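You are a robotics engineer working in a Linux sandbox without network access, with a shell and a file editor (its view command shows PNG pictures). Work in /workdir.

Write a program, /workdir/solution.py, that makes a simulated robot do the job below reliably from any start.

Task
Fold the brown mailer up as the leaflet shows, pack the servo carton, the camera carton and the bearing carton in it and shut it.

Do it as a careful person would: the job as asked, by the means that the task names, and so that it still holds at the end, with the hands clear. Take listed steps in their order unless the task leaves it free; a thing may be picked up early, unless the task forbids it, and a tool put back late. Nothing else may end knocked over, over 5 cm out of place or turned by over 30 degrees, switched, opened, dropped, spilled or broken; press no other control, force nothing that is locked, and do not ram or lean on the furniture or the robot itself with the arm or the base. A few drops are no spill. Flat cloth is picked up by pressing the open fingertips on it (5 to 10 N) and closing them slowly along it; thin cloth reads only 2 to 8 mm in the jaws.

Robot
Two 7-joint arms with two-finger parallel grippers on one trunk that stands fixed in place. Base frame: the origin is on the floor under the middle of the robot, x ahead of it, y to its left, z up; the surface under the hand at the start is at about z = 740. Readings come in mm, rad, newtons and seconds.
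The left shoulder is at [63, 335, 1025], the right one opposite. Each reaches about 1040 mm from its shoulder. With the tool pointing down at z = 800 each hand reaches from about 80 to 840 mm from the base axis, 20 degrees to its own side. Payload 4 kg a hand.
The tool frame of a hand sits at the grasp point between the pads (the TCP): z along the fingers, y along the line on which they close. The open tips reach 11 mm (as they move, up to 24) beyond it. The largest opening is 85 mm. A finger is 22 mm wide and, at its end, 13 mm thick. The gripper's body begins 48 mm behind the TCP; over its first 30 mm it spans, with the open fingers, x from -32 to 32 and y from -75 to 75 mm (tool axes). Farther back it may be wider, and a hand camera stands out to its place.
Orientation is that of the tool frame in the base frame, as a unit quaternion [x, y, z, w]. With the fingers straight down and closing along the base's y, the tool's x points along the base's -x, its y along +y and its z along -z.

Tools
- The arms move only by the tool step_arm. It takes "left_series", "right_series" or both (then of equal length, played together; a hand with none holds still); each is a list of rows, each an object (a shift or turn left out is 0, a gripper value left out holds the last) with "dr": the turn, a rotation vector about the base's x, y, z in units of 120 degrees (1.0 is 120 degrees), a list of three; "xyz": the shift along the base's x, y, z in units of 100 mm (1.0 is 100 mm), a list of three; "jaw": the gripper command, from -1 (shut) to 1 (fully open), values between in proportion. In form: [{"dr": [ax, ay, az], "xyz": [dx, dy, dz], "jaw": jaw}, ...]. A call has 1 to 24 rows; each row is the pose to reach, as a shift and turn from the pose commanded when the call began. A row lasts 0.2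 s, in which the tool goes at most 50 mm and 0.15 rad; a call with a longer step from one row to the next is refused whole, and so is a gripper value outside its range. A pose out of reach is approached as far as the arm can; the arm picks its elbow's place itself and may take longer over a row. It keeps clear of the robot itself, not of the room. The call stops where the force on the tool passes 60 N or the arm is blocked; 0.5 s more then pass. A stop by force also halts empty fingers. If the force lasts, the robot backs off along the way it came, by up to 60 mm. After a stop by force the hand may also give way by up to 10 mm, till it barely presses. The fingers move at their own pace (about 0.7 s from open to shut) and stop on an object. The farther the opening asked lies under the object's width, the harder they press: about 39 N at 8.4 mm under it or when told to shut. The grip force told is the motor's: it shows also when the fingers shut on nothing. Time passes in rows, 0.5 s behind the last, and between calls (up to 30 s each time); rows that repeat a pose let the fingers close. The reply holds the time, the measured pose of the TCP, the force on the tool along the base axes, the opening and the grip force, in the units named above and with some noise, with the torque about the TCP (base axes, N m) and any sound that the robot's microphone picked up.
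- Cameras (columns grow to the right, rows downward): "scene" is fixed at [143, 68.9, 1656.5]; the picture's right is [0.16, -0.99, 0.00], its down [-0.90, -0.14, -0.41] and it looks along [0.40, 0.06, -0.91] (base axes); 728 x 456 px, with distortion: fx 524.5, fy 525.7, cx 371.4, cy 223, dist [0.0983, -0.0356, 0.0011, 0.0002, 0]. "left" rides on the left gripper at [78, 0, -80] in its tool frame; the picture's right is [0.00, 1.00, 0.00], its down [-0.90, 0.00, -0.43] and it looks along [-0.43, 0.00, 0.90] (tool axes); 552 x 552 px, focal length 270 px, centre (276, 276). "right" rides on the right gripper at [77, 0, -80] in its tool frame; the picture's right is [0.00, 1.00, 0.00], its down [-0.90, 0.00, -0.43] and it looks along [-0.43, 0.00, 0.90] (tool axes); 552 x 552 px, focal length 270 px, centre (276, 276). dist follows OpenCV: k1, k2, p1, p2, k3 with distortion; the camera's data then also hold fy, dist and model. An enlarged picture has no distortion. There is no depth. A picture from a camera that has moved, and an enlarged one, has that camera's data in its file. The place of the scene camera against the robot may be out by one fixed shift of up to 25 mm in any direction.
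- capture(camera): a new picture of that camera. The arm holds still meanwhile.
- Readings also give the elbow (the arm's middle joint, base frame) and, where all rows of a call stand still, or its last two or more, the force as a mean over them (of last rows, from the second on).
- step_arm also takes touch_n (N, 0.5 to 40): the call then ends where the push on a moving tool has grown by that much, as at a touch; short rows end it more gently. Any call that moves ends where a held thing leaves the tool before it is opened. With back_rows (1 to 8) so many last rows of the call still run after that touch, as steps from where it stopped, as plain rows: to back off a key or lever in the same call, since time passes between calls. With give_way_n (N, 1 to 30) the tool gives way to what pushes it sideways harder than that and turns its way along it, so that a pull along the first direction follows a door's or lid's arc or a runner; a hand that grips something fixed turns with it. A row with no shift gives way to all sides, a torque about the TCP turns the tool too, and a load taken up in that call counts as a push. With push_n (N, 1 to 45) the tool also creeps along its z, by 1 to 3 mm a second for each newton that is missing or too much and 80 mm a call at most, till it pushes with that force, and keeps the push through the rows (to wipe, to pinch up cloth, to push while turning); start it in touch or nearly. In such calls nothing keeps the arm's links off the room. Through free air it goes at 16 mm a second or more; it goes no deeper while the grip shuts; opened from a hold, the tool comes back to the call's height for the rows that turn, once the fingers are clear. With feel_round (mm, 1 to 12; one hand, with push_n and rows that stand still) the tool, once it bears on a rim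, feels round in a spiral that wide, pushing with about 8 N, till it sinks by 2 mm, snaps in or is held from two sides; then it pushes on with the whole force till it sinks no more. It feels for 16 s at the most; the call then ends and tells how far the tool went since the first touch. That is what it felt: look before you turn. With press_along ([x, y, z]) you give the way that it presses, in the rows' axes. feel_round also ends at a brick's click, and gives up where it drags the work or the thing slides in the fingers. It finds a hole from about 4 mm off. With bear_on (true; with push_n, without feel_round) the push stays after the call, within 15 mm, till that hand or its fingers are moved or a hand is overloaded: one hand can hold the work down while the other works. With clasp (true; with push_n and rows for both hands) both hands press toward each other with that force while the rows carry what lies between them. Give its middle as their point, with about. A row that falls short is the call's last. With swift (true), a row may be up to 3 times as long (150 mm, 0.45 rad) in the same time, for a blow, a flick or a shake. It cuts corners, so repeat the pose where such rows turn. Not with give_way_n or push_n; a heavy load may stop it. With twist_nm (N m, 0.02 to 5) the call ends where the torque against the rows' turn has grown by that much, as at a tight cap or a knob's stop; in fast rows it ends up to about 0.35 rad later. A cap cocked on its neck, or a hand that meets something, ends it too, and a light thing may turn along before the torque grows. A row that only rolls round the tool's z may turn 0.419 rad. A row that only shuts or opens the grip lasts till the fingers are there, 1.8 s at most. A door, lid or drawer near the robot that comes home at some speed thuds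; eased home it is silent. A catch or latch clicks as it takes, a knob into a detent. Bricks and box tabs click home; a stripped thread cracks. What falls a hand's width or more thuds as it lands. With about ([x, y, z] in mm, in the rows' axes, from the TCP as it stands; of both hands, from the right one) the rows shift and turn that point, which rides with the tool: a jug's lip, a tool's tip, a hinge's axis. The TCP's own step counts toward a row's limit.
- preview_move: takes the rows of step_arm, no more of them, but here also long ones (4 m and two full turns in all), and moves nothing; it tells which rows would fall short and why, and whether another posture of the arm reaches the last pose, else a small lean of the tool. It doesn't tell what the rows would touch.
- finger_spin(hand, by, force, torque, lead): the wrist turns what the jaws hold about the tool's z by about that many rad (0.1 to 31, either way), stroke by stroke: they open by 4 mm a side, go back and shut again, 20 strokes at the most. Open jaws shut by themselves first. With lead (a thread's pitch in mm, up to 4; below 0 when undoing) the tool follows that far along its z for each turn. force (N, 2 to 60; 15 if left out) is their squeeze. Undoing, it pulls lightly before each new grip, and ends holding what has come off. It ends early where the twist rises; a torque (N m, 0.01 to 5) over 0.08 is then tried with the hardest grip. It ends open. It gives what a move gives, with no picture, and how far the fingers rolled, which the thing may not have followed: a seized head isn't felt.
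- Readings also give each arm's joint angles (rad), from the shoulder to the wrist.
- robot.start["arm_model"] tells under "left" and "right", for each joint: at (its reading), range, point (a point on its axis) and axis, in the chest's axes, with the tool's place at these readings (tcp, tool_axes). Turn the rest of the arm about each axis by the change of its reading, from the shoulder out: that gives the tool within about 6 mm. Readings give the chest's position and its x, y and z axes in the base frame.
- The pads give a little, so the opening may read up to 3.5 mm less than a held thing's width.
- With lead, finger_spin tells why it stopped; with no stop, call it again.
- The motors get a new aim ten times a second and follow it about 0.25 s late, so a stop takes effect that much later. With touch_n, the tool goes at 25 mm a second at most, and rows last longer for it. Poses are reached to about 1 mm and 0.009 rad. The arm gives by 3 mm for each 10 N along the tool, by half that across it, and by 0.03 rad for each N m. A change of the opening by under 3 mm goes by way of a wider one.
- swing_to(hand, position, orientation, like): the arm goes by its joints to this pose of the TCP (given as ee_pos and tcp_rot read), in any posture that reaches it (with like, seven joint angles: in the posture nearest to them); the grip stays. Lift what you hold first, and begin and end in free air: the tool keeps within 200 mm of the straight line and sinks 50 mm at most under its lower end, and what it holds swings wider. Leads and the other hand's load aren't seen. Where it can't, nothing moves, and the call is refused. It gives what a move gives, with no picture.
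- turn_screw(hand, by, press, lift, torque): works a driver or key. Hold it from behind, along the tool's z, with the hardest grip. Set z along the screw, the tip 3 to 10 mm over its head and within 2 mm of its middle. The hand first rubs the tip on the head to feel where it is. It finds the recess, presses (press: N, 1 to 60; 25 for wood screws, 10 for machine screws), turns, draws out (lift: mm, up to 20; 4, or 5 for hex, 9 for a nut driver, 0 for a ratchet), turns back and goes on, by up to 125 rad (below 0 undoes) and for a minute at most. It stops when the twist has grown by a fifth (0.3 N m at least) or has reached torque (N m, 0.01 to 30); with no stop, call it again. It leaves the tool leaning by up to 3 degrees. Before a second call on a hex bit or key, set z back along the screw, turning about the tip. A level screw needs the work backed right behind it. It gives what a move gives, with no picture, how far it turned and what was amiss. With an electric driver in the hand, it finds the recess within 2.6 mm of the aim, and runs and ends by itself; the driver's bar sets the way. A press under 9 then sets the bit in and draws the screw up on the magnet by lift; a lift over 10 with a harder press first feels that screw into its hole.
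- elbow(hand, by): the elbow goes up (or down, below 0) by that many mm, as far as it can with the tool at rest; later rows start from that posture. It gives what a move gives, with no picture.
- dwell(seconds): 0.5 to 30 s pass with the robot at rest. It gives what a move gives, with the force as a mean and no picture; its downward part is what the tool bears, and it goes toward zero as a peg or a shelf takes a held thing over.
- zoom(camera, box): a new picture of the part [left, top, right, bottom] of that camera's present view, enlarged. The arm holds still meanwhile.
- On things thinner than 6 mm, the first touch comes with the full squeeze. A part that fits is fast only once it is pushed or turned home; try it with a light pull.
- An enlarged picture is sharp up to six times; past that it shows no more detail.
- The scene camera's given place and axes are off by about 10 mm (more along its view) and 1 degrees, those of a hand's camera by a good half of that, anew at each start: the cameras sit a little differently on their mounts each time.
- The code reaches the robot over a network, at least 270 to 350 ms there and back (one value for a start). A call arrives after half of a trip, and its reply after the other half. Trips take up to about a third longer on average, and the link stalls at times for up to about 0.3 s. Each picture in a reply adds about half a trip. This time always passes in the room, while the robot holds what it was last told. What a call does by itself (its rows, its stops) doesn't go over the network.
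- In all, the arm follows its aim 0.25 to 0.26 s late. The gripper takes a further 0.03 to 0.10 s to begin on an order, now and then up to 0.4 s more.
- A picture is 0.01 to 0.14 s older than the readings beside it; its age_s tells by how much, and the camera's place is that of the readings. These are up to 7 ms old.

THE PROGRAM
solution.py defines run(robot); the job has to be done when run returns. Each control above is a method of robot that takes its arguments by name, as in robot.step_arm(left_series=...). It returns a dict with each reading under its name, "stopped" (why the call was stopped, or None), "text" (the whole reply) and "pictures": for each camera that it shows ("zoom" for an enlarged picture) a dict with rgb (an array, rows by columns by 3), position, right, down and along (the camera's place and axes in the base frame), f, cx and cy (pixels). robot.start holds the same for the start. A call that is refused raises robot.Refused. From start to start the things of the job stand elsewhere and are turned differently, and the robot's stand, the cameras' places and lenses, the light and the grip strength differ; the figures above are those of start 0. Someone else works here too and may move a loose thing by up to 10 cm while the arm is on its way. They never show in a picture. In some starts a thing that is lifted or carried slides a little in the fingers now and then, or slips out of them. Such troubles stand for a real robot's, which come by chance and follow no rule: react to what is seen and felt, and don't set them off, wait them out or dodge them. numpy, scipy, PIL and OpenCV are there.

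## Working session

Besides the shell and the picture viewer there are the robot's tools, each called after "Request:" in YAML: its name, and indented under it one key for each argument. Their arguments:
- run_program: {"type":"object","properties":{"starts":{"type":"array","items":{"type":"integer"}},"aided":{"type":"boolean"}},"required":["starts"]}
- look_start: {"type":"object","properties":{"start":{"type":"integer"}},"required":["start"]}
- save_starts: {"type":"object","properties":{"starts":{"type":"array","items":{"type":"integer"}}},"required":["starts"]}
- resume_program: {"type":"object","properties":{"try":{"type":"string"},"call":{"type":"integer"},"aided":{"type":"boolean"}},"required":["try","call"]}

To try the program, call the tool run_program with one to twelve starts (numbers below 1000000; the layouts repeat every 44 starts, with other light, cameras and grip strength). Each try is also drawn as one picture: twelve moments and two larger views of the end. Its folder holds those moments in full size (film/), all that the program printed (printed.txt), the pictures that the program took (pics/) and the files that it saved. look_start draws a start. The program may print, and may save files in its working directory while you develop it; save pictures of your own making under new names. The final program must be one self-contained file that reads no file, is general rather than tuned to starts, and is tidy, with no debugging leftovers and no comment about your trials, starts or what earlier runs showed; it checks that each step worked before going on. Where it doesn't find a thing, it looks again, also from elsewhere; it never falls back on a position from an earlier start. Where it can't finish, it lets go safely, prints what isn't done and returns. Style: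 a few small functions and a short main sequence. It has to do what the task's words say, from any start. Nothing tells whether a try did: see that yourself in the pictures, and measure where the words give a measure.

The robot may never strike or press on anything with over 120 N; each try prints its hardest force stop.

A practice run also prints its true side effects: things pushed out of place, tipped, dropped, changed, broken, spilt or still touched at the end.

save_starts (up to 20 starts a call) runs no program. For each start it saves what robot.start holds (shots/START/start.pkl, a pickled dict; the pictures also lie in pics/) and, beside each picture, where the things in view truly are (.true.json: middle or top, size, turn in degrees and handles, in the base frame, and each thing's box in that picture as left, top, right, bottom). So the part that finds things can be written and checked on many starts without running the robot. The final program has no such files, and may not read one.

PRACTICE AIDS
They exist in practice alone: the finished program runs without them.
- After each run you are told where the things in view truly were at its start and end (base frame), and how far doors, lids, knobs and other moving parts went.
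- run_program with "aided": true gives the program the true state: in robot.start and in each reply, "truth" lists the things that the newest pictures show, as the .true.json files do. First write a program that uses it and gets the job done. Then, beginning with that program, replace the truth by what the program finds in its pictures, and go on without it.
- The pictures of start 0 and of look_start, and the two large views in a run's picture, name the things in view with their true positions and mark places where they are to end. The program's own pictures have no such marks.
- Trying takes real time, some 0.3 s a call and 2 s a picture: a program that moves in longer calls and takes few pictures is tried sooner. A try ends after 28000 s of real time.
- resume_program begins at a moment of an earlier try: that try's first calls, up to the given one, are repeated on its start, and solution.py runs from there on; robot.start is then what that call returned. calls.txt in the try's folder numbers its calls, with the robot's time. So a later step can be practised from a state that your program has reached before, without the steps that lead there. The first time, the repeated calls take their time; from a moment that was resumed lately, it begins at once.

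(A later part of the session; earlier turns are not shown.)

View /workdir/dev/leaf.png

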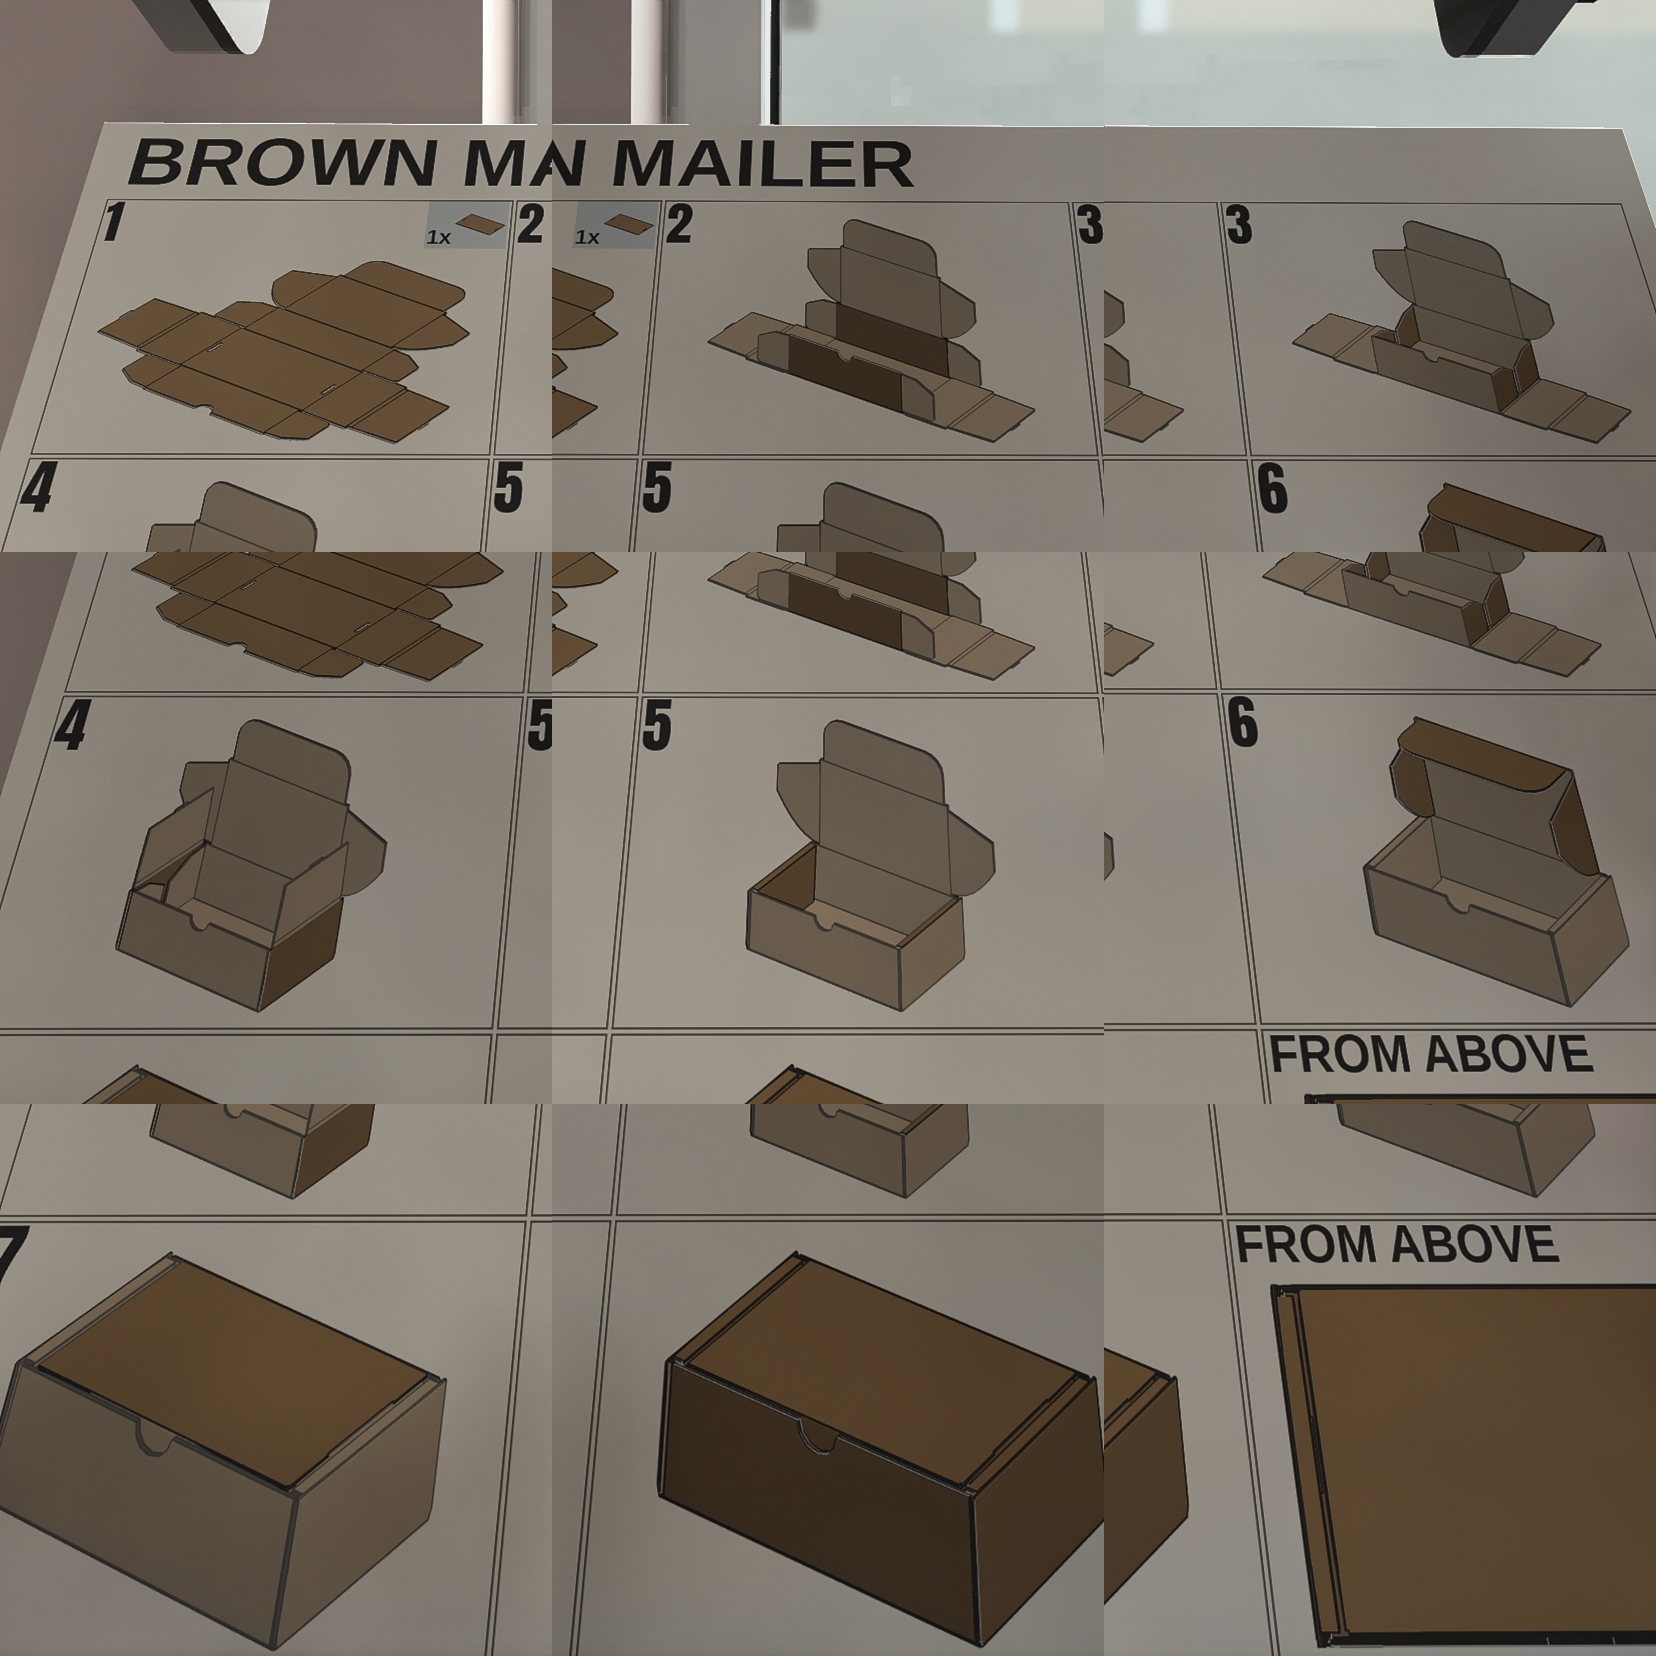

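View /workdir/dev/blank.png

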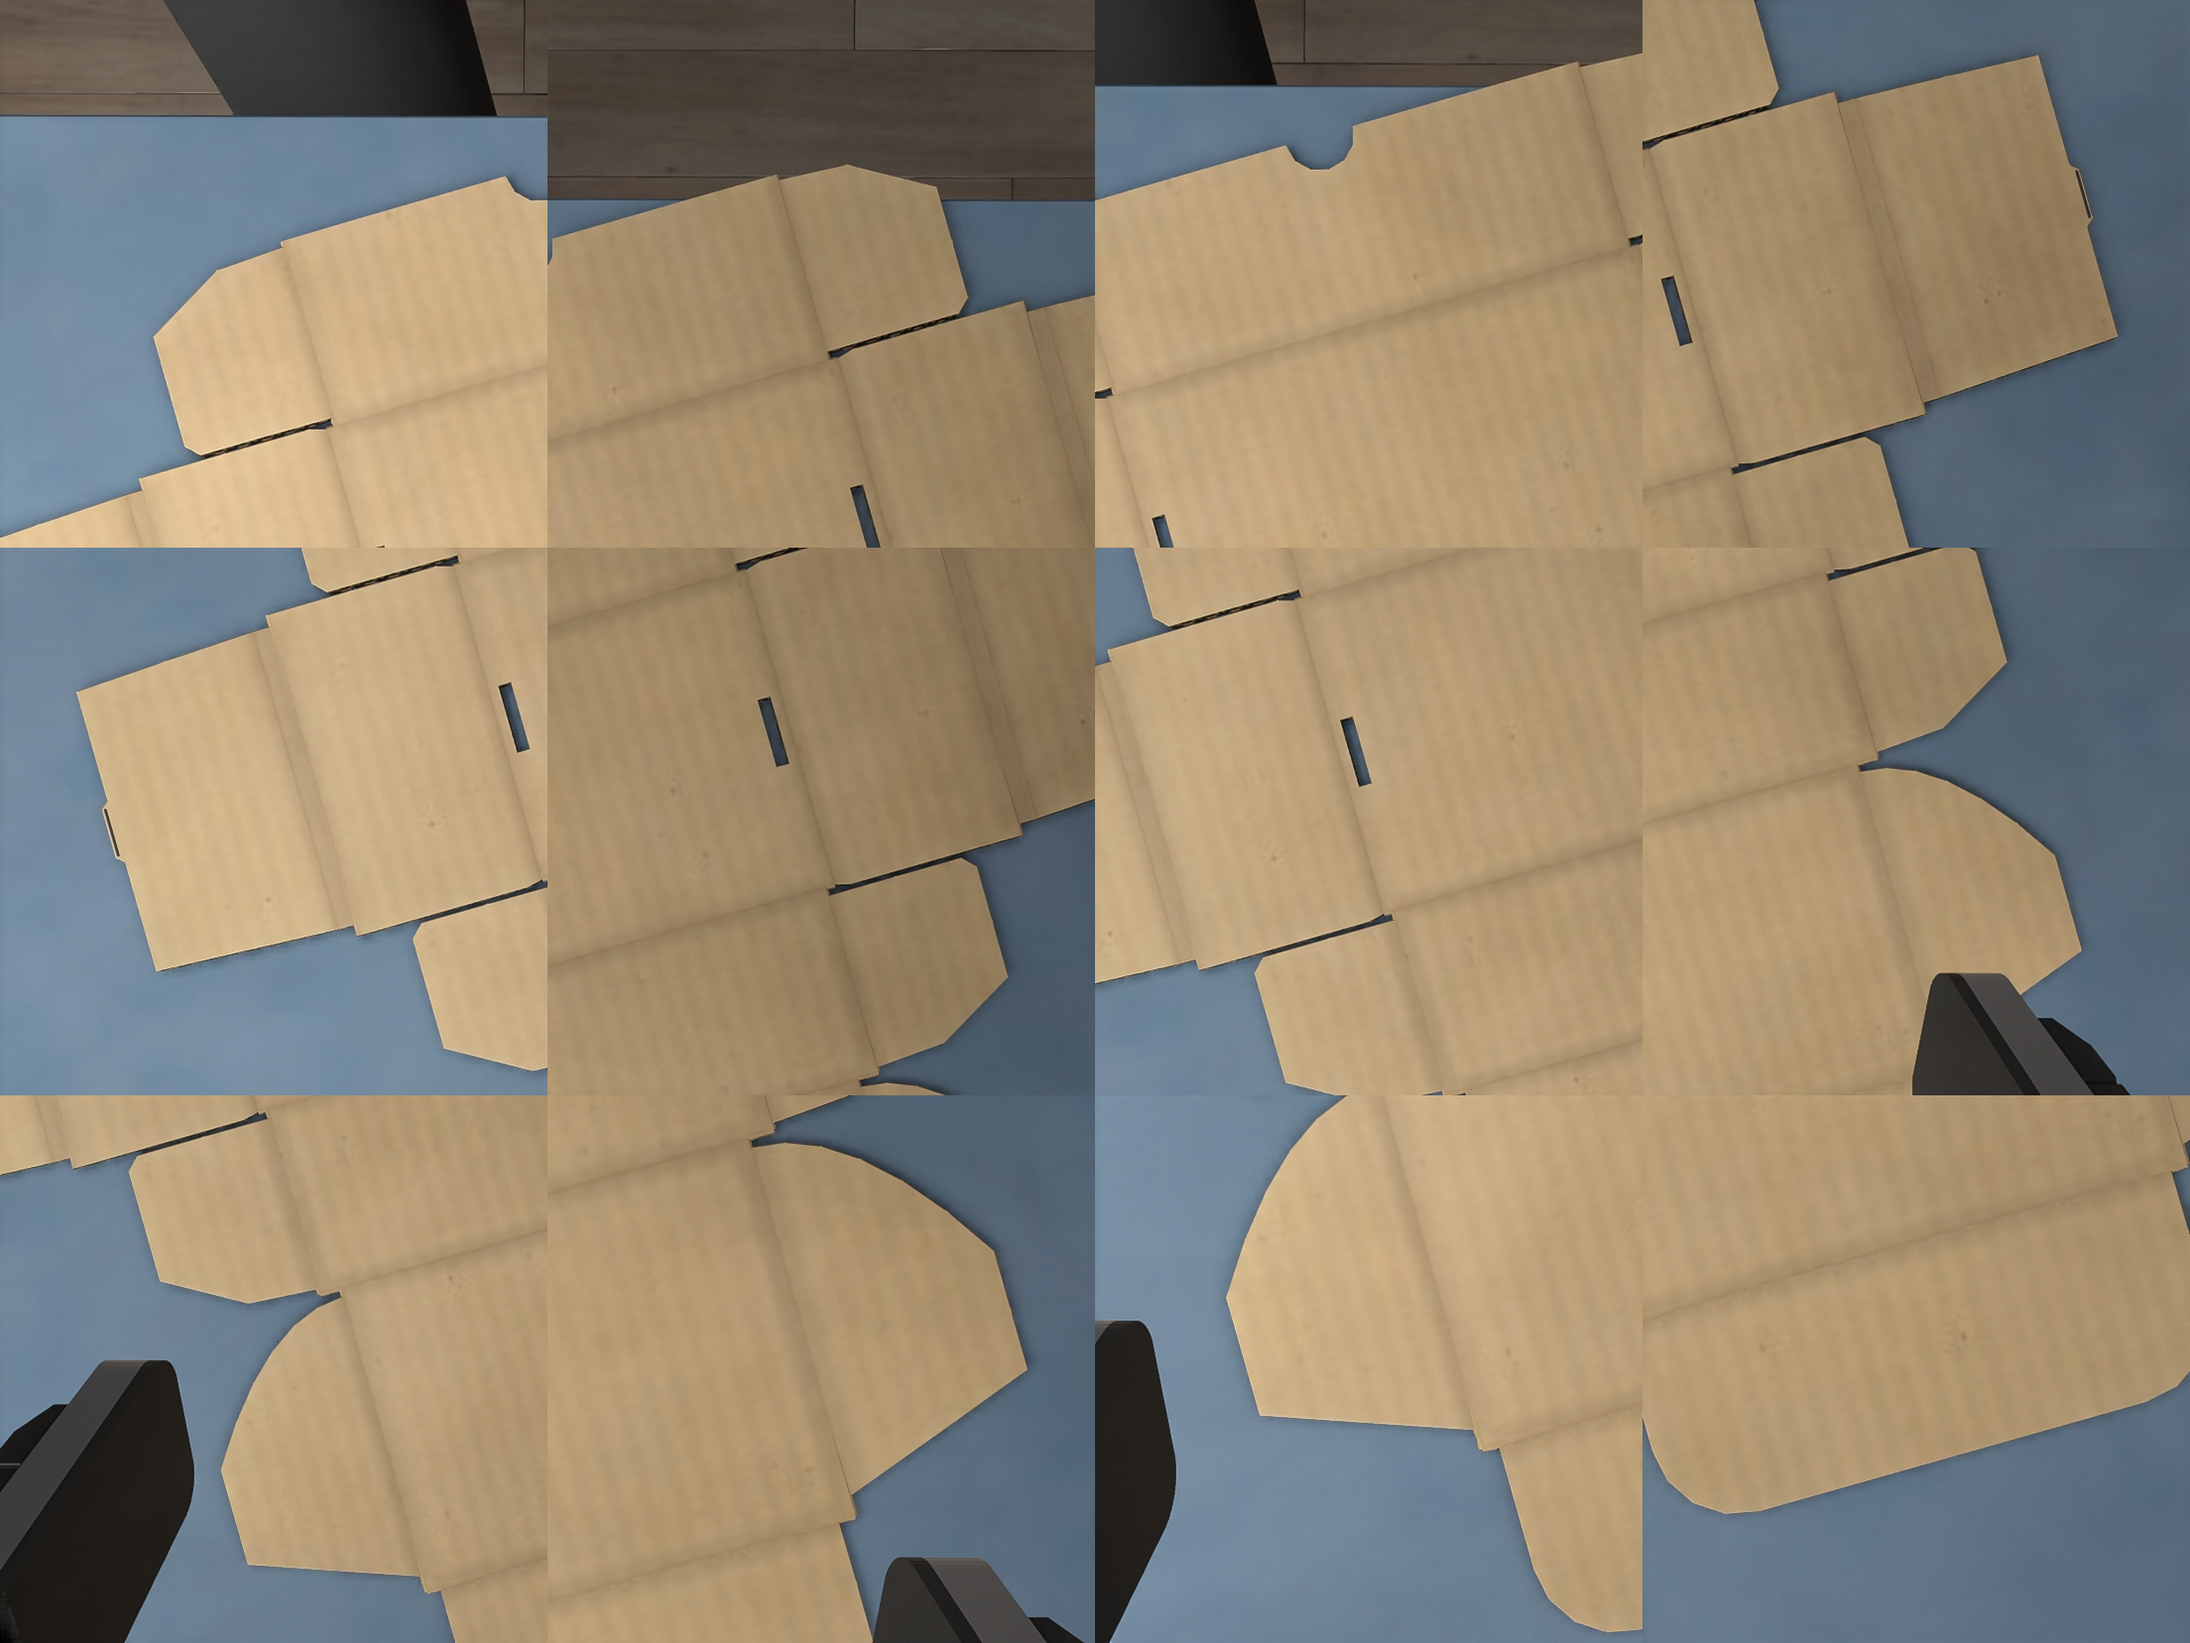

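```bash
cd /workdir && cat > dev/util.py <<'E'
import json,glob,numpy as np,cv2
from PIL import Image
def load(path):
    c=json.load(open(path.replace('.png','.json')))
    for k in ('position','right','down','along'): c[k]=np.array(c[k])
    c['rgb']=np.array(Image.open(path).convert('RGB'))
    return c
def proj(c,P):
    d=np.asarray(P,float)-c['position']; z=d@c['along']
    x=(d@c['right'])/z; y=(d@c['down'])/z
    if 'dist' in c:
        k1,k2,p1,p2,k3=c['dist']; r2=x*x+y*y; g=1+k1*r2+k2*r2**2+k3*r2**3
        x,y=x*g+2*p1*x*y+p2*(r2+2*x*x), y*g+p1*(r2+2*y*y)+2*p2*x*y
    return np.stack([c['cx']+c['f']*x, c['cy']+c.get('fy',c['f'])*y],-1)
def rectify(c,o,a,xr,yr,s,z=742):
    xs=np.arange(xr[1],xr[0],-1/s); ys=np.arange(yr[1],yr[0],-1/s)
    X,Y=np.meshgrid(xs,ys,indexing='ij')
    ca,sa=np.cos(a),np.sin(a)
    P=np.stack([o[0]+ca*X-sa*Y,o[1]+sa*X+ca*Y,np.full_like(X,z)],-1)
    uv=(proj(c,P)-.5).astype(np.float32)
    return cv2.remap(c['rgb'],uv[...,0],uv[...,1],cv2.INTER_CUBIC)
E
cat > dev/rect.py <<'E'
import sys; sys.path.insert(0,'dev')
from util import *
f=sorted(glob.glob('runs/005_start0/pics/*zoom.png'))[9:]
s=4;xr=(-130,280);yr=(-230,230)
def mos(fs):
    out=None
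    for p in fs:
        im=rectify(load(p),(421,215),np.radians(16),xr,yr,s)
        if out is None: out=im
        else:
            m=(out.sum(2)==0); m=cv2.dilate(m.astype(np.uint8),np.ones((5,5)))>0; out[m]=im[m]
    return out
out=mos(f[:7]+f[9:]+f[7:9])
for x in range(-120,280,20):
    r=int((xr[1]-x)*s); out[r,::3]=(255,255,255); cv2.putText(out,str(x),(2,r),0,.5,(255,255,0))
for y in range(-220,230,20):
    r=int((yr[1]-y)*s); out[::3,r]=(255,255,255); cv2.putText(out,str(y),(r,14),0,.5,(255,255,0))
Image.fromarray(out).save('dev/rect.png')
E
python3 dev/rect.py
```

```text
(no output)
```

View /workdir/dev/rect.png

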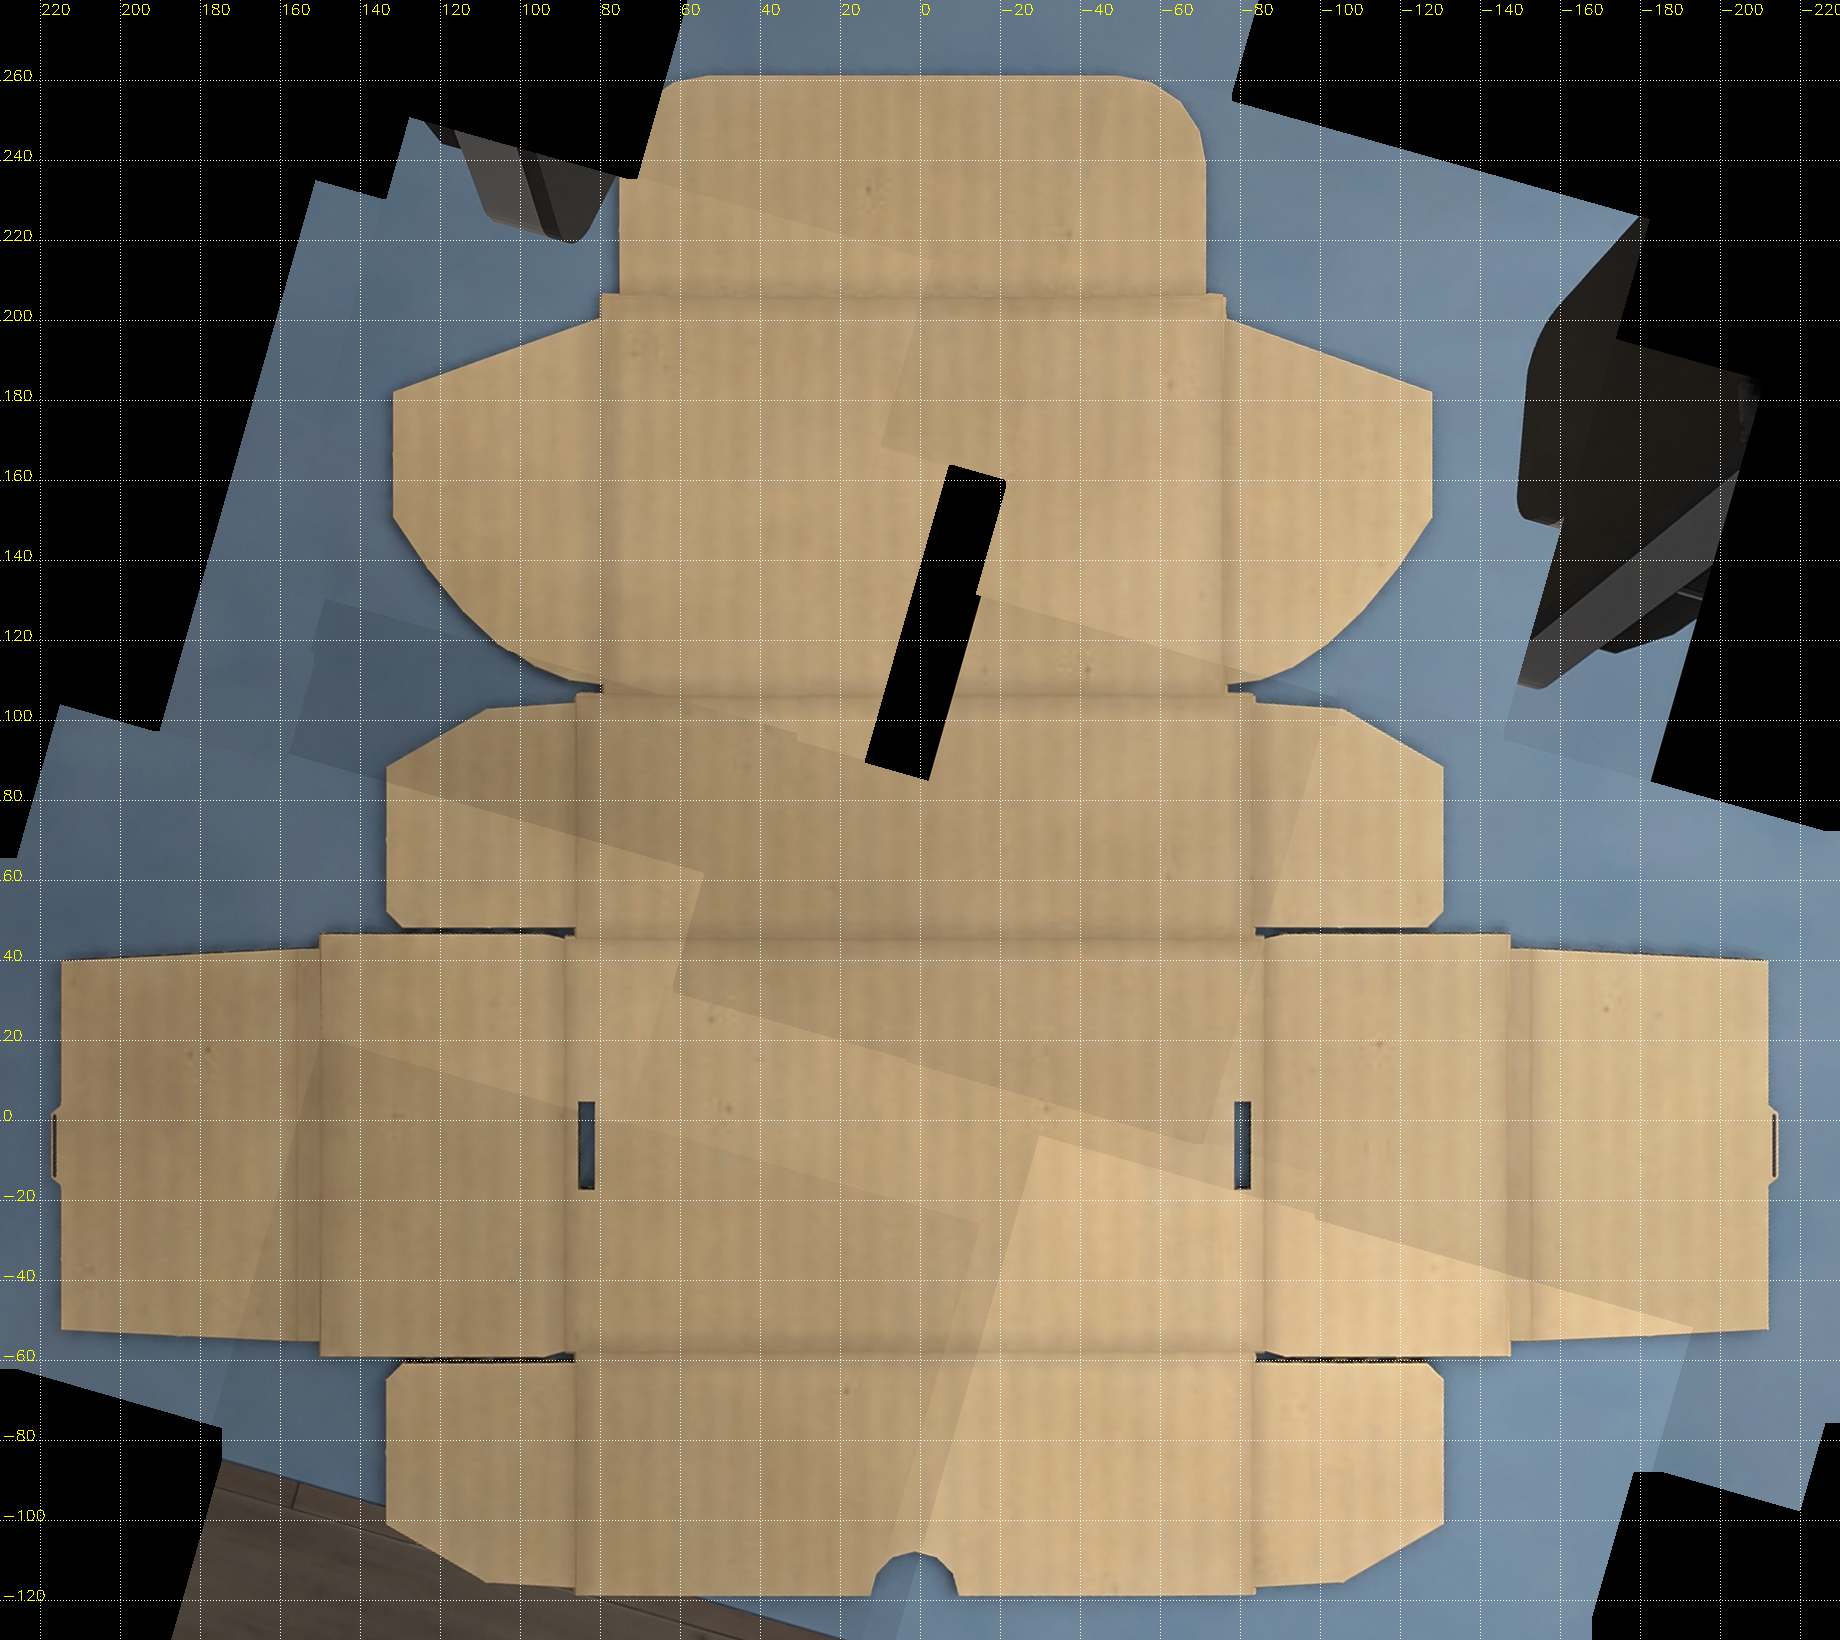

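```bash
cd /workdir && python3 -c "import mujoco" ; pip list 2>/dev/null | head -30; which gcc g++ cc; cat > dev/lib0.py <<'E'
import numpy as np
from scipy.spatial.transform import Rotation as Rot
np.set_printoptions(precision=1, suppress=True, linewidth=200)
A=np.array
def unit(v):
    v=A(v,float); return v/np.linalg.norm(v)
def frame(z,y):
    z=unit(z); y=A(y,float); y=unit(y-z*(y@z))
    return np.column_stack([np.cross(y,z),y,z])
def rot(axis,deg):
    return Rot.from_rotvec(unit(axis)*np.radians(deg)).as_matrix()
class Rig:
    def __init__(s,robot):
        s.robot=robot; s.last=robot.start
        s.cmd={h:s.pose(h) for h in ('left','right')}
        s.jaw={h:1.0 for h in s.cmd}
        s.truth={}
        s.note(s.last)
    def note(s,r):
        s.last=r
        for t in r.get('truth') or []: s.truth[t['name']]=t
        return r
    def pose(s,h):
        return A(s.last[h+'_ee_pos'],float),Rot.from_quat(s.last[h+'_tcp_rot']).as_matrix()
    def force(s,h): return A(s.last[h+'_wrist_force'])
    def go(s,paths,mm=45,rad=0.14,hold=0,**kw):
        """paths: hand -> list of (p,R[,jaw])"""
        n=max(len(v) for v in paths.values())
        cur={h:s.cmd[h]+(s.jaw[h],) for h in paths}; rows=[]
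        for i in range(n):
            nxt={}
            for h,v in paths.items():
                w=v[min(i,len(v)-1)]
                nxt[h]=(A(w[0],float),w[1],w[2] if len(w)>2 else cur[h][2])
            rv={h:Rot.from_matrix(nxt[h][1]@cur[h][1].T).as_rotvec() for h in paths}
            k=max(int(np.ceil(max(np.linalg.norm(nxt[h][0]-cur[h][0])/mm,np.linalg.norm(rv[h])/rad,1e-6))) for h in paths)
            for j in range(1,k+1):
                rows.append({h:(cur[h][0]+(nxt[h][0]-cur[h][0])*j/k,Rot.from_rotvec(rv[h]*j/k).as_matrix()@cur[h][1],nxt[h][2]) for h in paths})
            cur=nxt
        rows+= [rows[-1]]*hold
        for i in range(0,len(rows),24):
            part=rows[i:i+24]
            args={h+'_series':[{'xyz':((r[h][0]-s.cmd[h][0])/100).tolist(),'dr':(Rot.from_matrix(r[h][1]@s.cmd[h][1].T).as_rotvec()/(2*np.pi/3)).tolist(),'jaw':float(r[h][2])} for r in part] for h in paths}
            r=s.note(s.robot.step_arm(**args,**kw))
            for h in paths:
                s.jaw[h]=part[-1][h][2]
                s.cmd[h]=s.pose(h) if r['stopped'] else part[-1][h][:2]
            if r['stopped']:
                print('STOPPED',r['stopped']); break
        return r
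    def to(s,h,p,R=None,jaw=None,**kw):
        R=s.cmd[h][1] if R is None else R
        return s.go({h:[(p,R,s.jaw[h] if jaw is None else jaw)]},**kw)
    def by(s,h,d,**kw): return s.to(h,s.cmd[h][0]+A(d,float),**kw)
    def show(s,h,tag=''):
        p,R=s.pose(h)
        print(tag,h,'t',s.last['clock'],'p',p,'err',p-s.cmd[h][0],'F',s.force(h),'open',s.last[h+'_opening'])
    def angles(s):
        return {t['name'][13:]:t['now'] for t in s.last.get('truth') or [] if 'now' in t}
    def zoom_at(s,cam,P,half,c=None):
        if c is None:
            c=s.robot.start['pictures']['scene'] if cam=='scene' else s.note(s.robot.capture(camera=cam))['pictures'][cam]
        d=A(P,float)-c['position']; z=d@c['along']
        u=c['cx']+c['f']*(d@c['right'])/z; v=c['cy']+c['f']*(d@c['down'])/z
        H,W=c['rgb'].shape[:2]; u=np.clip(u,half,W-half); v=np.clip(v,half,H-half)
        return s.note(s.robot.zoom(camera=cam,box=[int(u-half),int(v-half),int(u+half),int(v+half)]))
E
cat > dev/e1.py <<'E'
def run(robot):
    g=Rig(robot)
    # the right hand holds still, the left camera looks at it
    Rr=frame([0,0,-1],[1,0,0])
    g.to('right',[480,-150,950],Rr)
    Rl=rot([1,0,0],-64.5)@frame([0,0,-1],[1,0,0])
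    Rl=frame(rot([1,0,0],-25.5)@A([0,-1,0]),[1,0,0])
    print(Rl)
    z=unit([0,-np.cos(.445),np.sin(.445)])
    Rl=frame(z,[-1,0,0]); 
    if Rl[2,0]<0: Rl=frame(z,[1,0,0])
    z=unit([0,-np.cos(.445),-np.sin(.445)])
    for y in ([1,0,0],[-1,0,0]):
        R=frame(z,y); print(R@A([-.43,0,.9]),R@A([78,0,-80]))
    Rl=frame(z,[1,0,0])
    if (Rl@A([-.43,0,.9]))[2]<-.3: Rl=frame(z,[-1,0,0])
    cam=A([480,130,1000])
    g.to('left',cam-Rl@A([78,0,-80]),Rl); g.show('left')
    for jaw in (1,0,-1):
        g.to('right',[480,-150,950],Rr,jaw,hold=4); g.show('right')
        g.zoom_at('left',[480,-150,1010],110)
    g.zoom_at('left',[480,-150,950],46)
    Rr=frame([0,0,-1],[0,1,0])
    g.to('right',[480,-150,950],Rr,-1,hold=4); g.show('right')
    g.zoom_at('left',[480,-150,1050],160)
    g.zoom_at('left',[480,-150,950],46)
    for jaw in (-1,-.5,0,.5,1):
        g.to('right',[350,-90,775],Rr,jaw,hold=4)
        g.by('right',[0,0,-30],mm=2,touch_n=3); g.show('right','touch %s'%jaw)
        g.note(robot.dwell(seconds=.5)); g.show('right')
        g.by('right',[0,0,20])
    print(g.last['text'])
E
cat dev/lib0.py dev/e1.py > solution.py
```

```text
which: no gcc in (/usr/local/sbin:/usr/local/bin:/usr/sbin:/usr/bin:/sbin:/bin)
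which: no g++ in (/usr/local/sbin:/usr/local/bin:/usr/sbin:/usr/bin:/sbin:/bin)
which: no cc in (/usr/local/sbin:/usr/local/bin:/usr/sbin:/usr/bin:/sbin:/bin)
```

Request:
run_program:
  starts: [21]
  aided: true

```text
start 21: the program ran to its end; ended at 61 s after 38 calls; force stops 0; side effects: none; picture: runs/006_start21/film.png
truly, at the start (base frame, mm): brown mailer middle [456.0, 126.0, 741.0], turned -92.0 degrees; servo carton middle [515.0, -161.0, 750.0], turned 57.0 degrees; brown mailer inside top [460.0, 126.0, 742.0], turned -92.0 degrees; camera carton middle [593.0, -195.0, 748.0], turned -164.0 degrees; bearing carton middle [414.0, -190.0, 748.0], turned 55.0 degrees; brown mailer left back ear middle [539.0, 230.0, 741.0], turned to 0.0 degrees (shut 90.0, open 0.0); brown mailer back wall middle [538.0, 124.0, 741.0], turned to -0.0 degrees (shut 90.0, open 0.0); brown mailer left outer wall middle [459.0, 244.0, 741.0], turned to -0.0 degrees (shut 90.0, open 0.0); brown mailer left wall top middle [460.0, 277.0, 741.0], turned to -0.0 degrees (shut 90.0, open 0.0); brown mailer left lid wing middle [621.0, 221.0, 741.0], turned to 0.0 degrees (shut 90.0, open 0.0); brown mailer lid middle [618.0, 122.0, 741.0], turned to -0.0 degrees (shut 90.0, open 0.0); blue plug middle [578.0, -385.0, 745.0], turned -90.0 degrees; brown mailer left inner wall middle [461.0, 309.0, 741.0], turned to -0.0 degrees (shut 90.0, open 0.0); brown mailer left front ear middle [379.0, 235.0, 741.0], turned to -0.0 degrees (shut 90.0, open 0.0); blue lead middle [471.0, -415.0, 742.0]; brown mailer front wall middle [375.0, 128.0, 741.0], turned to 0.0 degrees (shut 90.0, open 0.0)
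truly, at the end (base frame, mm): brown mailer middle [456.0, 126.0, 741.0], turned -92.0 degrees; servo carton middle [515.0, -161.0, 750.0], turned 57.0 degrees; brown mailer inside top [460.0, 126.0, 742.0], turned -92.0 degrees; camera carton middle [593.0, -195.0, 748.0], turned -164.0 degrees; bearing carton middle [414.0, -190.0, 748.0], turned 55.0 degrees; brown mailer right inner wall middle [451.0, -57.0, 741.0], turned to -0.0 degrees (shut 90.0, open 0.0); brown mailer right front ear middle [373.0, 22.0, 741.0], turned to -0.0 degrees (shut 90.0, open 0.0); brown mailer right wall top middle [452.0, -24.0, 741.0], turned to -0.0 degrees (shut 90.0, open 0.0); brown mailer right outer wall middle [453.0, 9.0, 741.0], turned to -0.0 degrees (shut 90.0, open 0.0); brown mailer right back ear middle [533.0, 17.0, 741.0], turned to 0.0 degrees (shut 90.0, open 0.0); brown mailer front wall middle [375.0, 128.0, 741.0], turned to 0.0 degrees (shut 90.0, open 0.0); brown mailer back wall middle [538.0, 124.0, 741.0], turned to -0.0 degrees (shut 90.0, open 0.0); brown mailer right lid wing middle [615.0, 22.0, 741.0], turned to 0.0 degrees (shut 90.0, open 0.0); brown mailer left front ear middle [379.0, 235.0, 741.0], turned to -0.0 degrees (shut 90.0, open 0.0); brown mailer lid middle [618.0, 122.0, 741.0], turned to -0.0 degrees (shut 90.0, open 0.0); blue lead middle [471.0, -415.0, 742.0]
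truly, parts that move: brown mailer left back ear turns from 90 (shut) to 0 (open) degrees: 0 at the start, 0 to 0 on the way, 0 at the end; brown mailer back wall turns from 90 (shut) to 0 (open) degrees: -0 at the start, -0 to -0 on the way, -0 at the end; brown mailer left outer wall turns from 90 (shut) to 0 (open) degrees: -0 at the start, -0 to -0 on the way, -0 at the end; brown mailer left wall top turns from 90 (shut) to 0 (open) degrees: -0 at the start, -0 to -0 on the way, -0 at the end; brown mailer left lid wing turns from 90 (shut) to 0 (open) degrees: 0 at the start, 0 to 0 on the way, 0 at the end; brown mailer lid turns from 90 (shut) to 0 (open) degrees: -0 at the start, -0 to -0 on the way, -0 at the end; brown mailer left inner wall turns from 90 (shut) to 0 (open) degrees: -0 at the start, -0 to -0 on the way, -0 at the end; brown mailer left front ear turns from 90 (shut) to 0 (open) degrees: -0 at the start, -0 to -0 on the way, -0 at the end
 [ 0.3 -0.3  0.1] open 0.1
STOPPED stopped in row 7 (right hand): the force on the tool changed by as much as was asked; the commanded pose now lies on the row's line, as far along as the tool got
touch -1 right t 29.5 p [349.5 -89.3 764.1] err [0. 0. 0.] F [-0.6  0.   0.3] open 0.1
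 right t 30.8 p [350.  -90.2 764. ] err [ 0.5 -0.9 -0.1] F [ 0.   0.6 -0.2] open 0.1
STOPPED stopped in row 7 (right hand): the force on the tool changed by as much as was asked; the commanded pose now lies on the row's line, as far along as the tool got
touch -0.5 right t 36.1 p [349.5 -90.5 764.1] err [0. 0. 0.] F [0.6 0.6 0.7] open 20.7
 right t 37.4 p [349.6 -90.6 764.1] err [ 0.1 -0.1  0. ] F [-0.2  0.5 -0.1] open 20.7
STOPPED stopped in row 8 (right hand): the force on the tool changed by as much as was asked; the commanded pose now lies on the row's line, as far along as the tool got
touch 0 right t 43.0 p [351.1 -90.2 762. ] err [0. 0. 0.] F [0.6 0.2 1. ] open 42.7
 right t 44.3 p [351.1 -90.2 762. ] err [0. 0. 0.] F [-0.2 -0.1  0.9] open 42.7
STOPPED stopped in row 11 (right hand): the force on the tool changed by as much as was asked; the commanded pose now lies on the row's line, as far along as the tool got
touch 0.5 right t 50.1 p [350.7 -90.  757.9] err [0. 0. 0.] F [-0.6  0.3  0.6] open 64.1
 right t 51.5 p [350.7 -90.  757.9] err [0. 0. 0.] F [-0.3 -0.2  0.1] open 64.1
STOPPED stopped in row 14 (right hand): the force on the tool changed by as much as was asked; the commanded pose now lies on the row's line, as far along as the tool got
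touch 1 right t 58.0 p [349.  -90.  751.2] err [0. 0. 0.] F [-0.1  0.4  1. ] open 84.8
 right t 59.3 p [349.2 -90.1 751.2] err [ 0.2 -0.1  0. ] F [-0.6  0.6  1.1] open 85.3
clock: 60.3
left_ee_pos: [482.5, 38.1, 1035.7]
left_tcp_rot: [0.561, 0.659, -0.354, 0.353]
left_wrist_force: [-0.5, -0.7, -0.5]
left_moment: [-0.01, 0.01, 0.0]
left_opening: 85.1
left_grip_force: 0.1
left_joint angles: [-0.178, 1.885, -2.733, 1.895, 1.604, 1.705, 3.063]
left_elbow: [451.1, 416.5, 899.3]
right_ee_pos: [349.2, -89.5, 771.4]
right_tcp_rot: [-0.002, 1.0, -0.002, -0.002]
right_wrist_force: [0.5, -0.4, 0.1]
right_moment: [0.01, 0.0, -0.02]
right_opening: 84.9
right_grip_force: 0.0
right_joint angles: [0.187, 0.775, -0.733, 2.066, 0.883, 0.651, 1.616]
right_elbow: [348.6, -283.3, 1327.8]
right joints allow a turn about the tool's z of: [6.283, -1.745]
chest position: [-0.0, 0.1, 1024.9]
chest axes: [[1.0, 0.0, 0.0], [0.0, 1.0, 0.0], [0.0, 0.0, 1.0]]
```

```bash
cd /workdir; head -12 runs/006_start21/printed.txt; cat > dev/sheet.py <<'E'
import sys,glob
from PIL import Image,ImageDraw
run=sorted(glob.glob('runs/*'))[-1] if sys.argv[1]=='last' else glob.glob('runs/'+sys.argv[1]+'*')[0]
pat=sys.argv[2] if len(sys.argv)>2 else 'zoom'
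cols=int(sys.argv[3]) if len(sys.argv)>3 else 3
sz=int(sys.argv[4]) if len(sys.argv)>4 else 450
f=[p for p in sorted(glob.glob(run+'/pics/*.png')) if any(q in p.split('/')[-1] for q in pat.split(',')) and not p.split('/')[-1].startswith('000')]
if len(sys.argv)>5: f=eval('f['+sys.argv[5]+']')
W=Image.new('RGB',(sz*cols,sz*((len(f)+cols-1)//cols)))
for i,p in enumerate(f):
    im=Image.open(p); im.thumbnail((sz,sz)); ImageDraw.Draw(im).text((3,3),p.split('/')[-1][:-4],fill=(255,255,0)); W.paste(im,((i%cols)*sz,(i//cols)*sz))
W.save('dev/s.png'); print(run,len(f))
E
python3 dev/sheet.py last zoom 3 552
```

```text
[[ 0.   1.   0. ]
 [-0.4  0.  -0.9]
 [-0.9  0.   0.4]]
[ 0. -1.  0.] [  0.  105.8 -36. ]
[ 0.  -0.6 -0.8] [  0.   38.6 104.8]
 left t 7.4 p [ 482.7   37.9 1035.4] err [ 2.7 13.7 -0.6] F [ 0.4 -1.  -0.4] open 85.1
 right t 9.3 p [ 480.1 -150.4  949.8] err [ 0.1 -0.4 -0.2] F [-0.5 -0.1  0.2] open 85.5
 right t 12.7 p [ 480.1 -150.4  949.8] err [ 0.1 -0.4 -0.2] F [ 0.2 -1.3  0.3] open 42.5
 right t 15.9 p [ 480.1 -150.4  949.8] err [ 0.1 -0.4 -0.2] F [ 0.2 -0.1  0.1] open 0.1
 right t 22.2 p [ 479.6 -149.6  950.7] err [-0.4  0.4  0.7] F [ 0.3 -0.3  0.1] open 0.1
STOPPED stopped in row 7 (right hand): the force on the tool changed by as much as was asked; the commanded pose now lies on the row's line, as far along as the tool got
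touch -1 right t 29.5 p [349.5 -89.3 764.1] err [0. 0. 0.] F [-0.6  0.   0.3] open 0.1
runs/006_start21 6
```

View /workdir/dev/s.png

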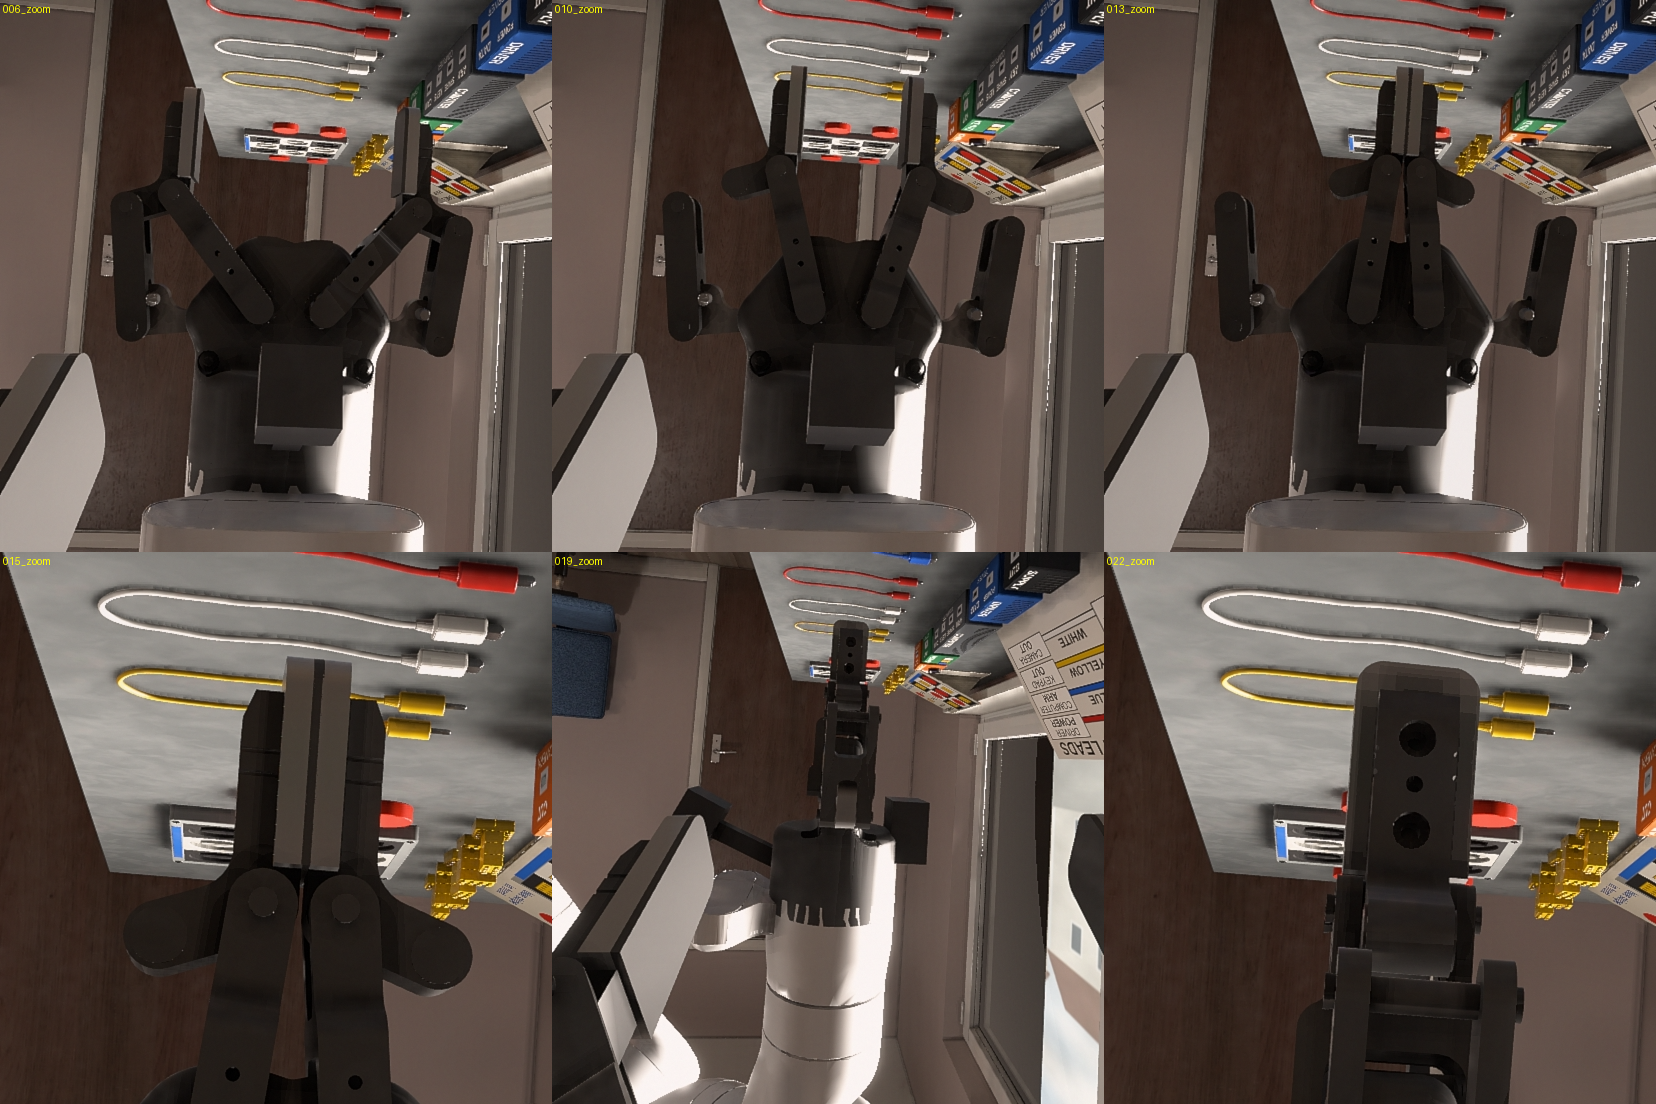

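```bash
cd /workdir && cat >> dev/lib0.py <<'E'
def tip_len(opening): return float(np.interp(opening,[0,20.7,42.7,64.1,85],[24.1,24.1,22,17.9,11.2]))
class Box:
    def __init__(s,c,yaw):
        s.o=A([c[0],c[1],740.]); s.R=rot([0,0,1],yaw)
    def p(s,*v): return s.o+s.R@A(v if len(v)==3 else v[0],float)
    def d(s,*v): return s.R@A(v if len(v)==3 else v[0],float)
    def f(s,z,y): return s.R@frame(z,y)
    def inv(s,p): return s.R.T@(A(p)-s.o)
def true_box(g):
    m=g.truth['brown mailer']; return Box(m['centre'],m['yaw']+90)
def at(p,R,pt=(0,0,24.1)): return (A(p,float)-R@A(pt,float),R)
E
cat > dev/e2.py <<'E'
def run(robot):
    g=Rig(robot); B=true_box(g)
    Rh=B.f(unit([-.5,-.5,-1]),[1,-1,0])
    if (Rh@A([1,0,0]))[2]<0: Rh=Rh@rot([0,0,1],180)
    Rh=B.f(unit([0,-.6,-1]),[0,1,0])
    Rh=B.f(unit([0,-.6,-1]),[-1,0,0]); print(Rh)
    Rl=B.f([0,0,-1],[0,1,0])
    g.go({'left':[at(B.p(10,60,60),Rh)+(-1,)],'right':[at(B.p(-125,-45,60),Rl)+(-1,)]})
    g.to('left',*at(B.p(10,60,14),Rh)); 
    g.by('left',[0,0,-15],mm=3,touch_n=3); g.show('left','hold touch')
    g.by('left',[0,0,-4]); g.show('left','hold')
    g.to('right',*at(B.p(-130,-45,6),Rl))
    g.by('right',[0,0,-10],mm=2,touch_n=2); g.show('right','table')
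    g.by('right',[0,0,.3]); g.show('right','table')
    g.by('right',B.d(14,0,0),mm=1,touch_n=3); g.show('right','edge'); print(B.inv(g.pose('right')[0]))
    g.by('right',B.d(1,0,0),hold=2); g.show('right','preload'); print(B.inv(g.pose('right')[0]))
    p0=g.cmd['right'][0]
    for a in (5,10,20,30,45):
        t=np.radians(a)
        g.to('right',p0+B.d(61*(1-np.cos(t))*1.1,0,61*np.sin(t)),mm=3,hold=2); g.show('right','a %d'%a); g.show('left'); print(g.angles().get('front wall'))
    g.zoom_at('scene',B.p(-60,0,0),110); print(g.angles())
    g.by('right',B.d(-30,0,0),mm=5); print(g.angles())
    g.note(robot.dwell(seconds=5)); print(g.angles())
    g.note(robot.capture(camera='right')); print(g.angles())
E
cat dev/lib0.py dev/e2.py > solution.py
```

```text
(no output)
```

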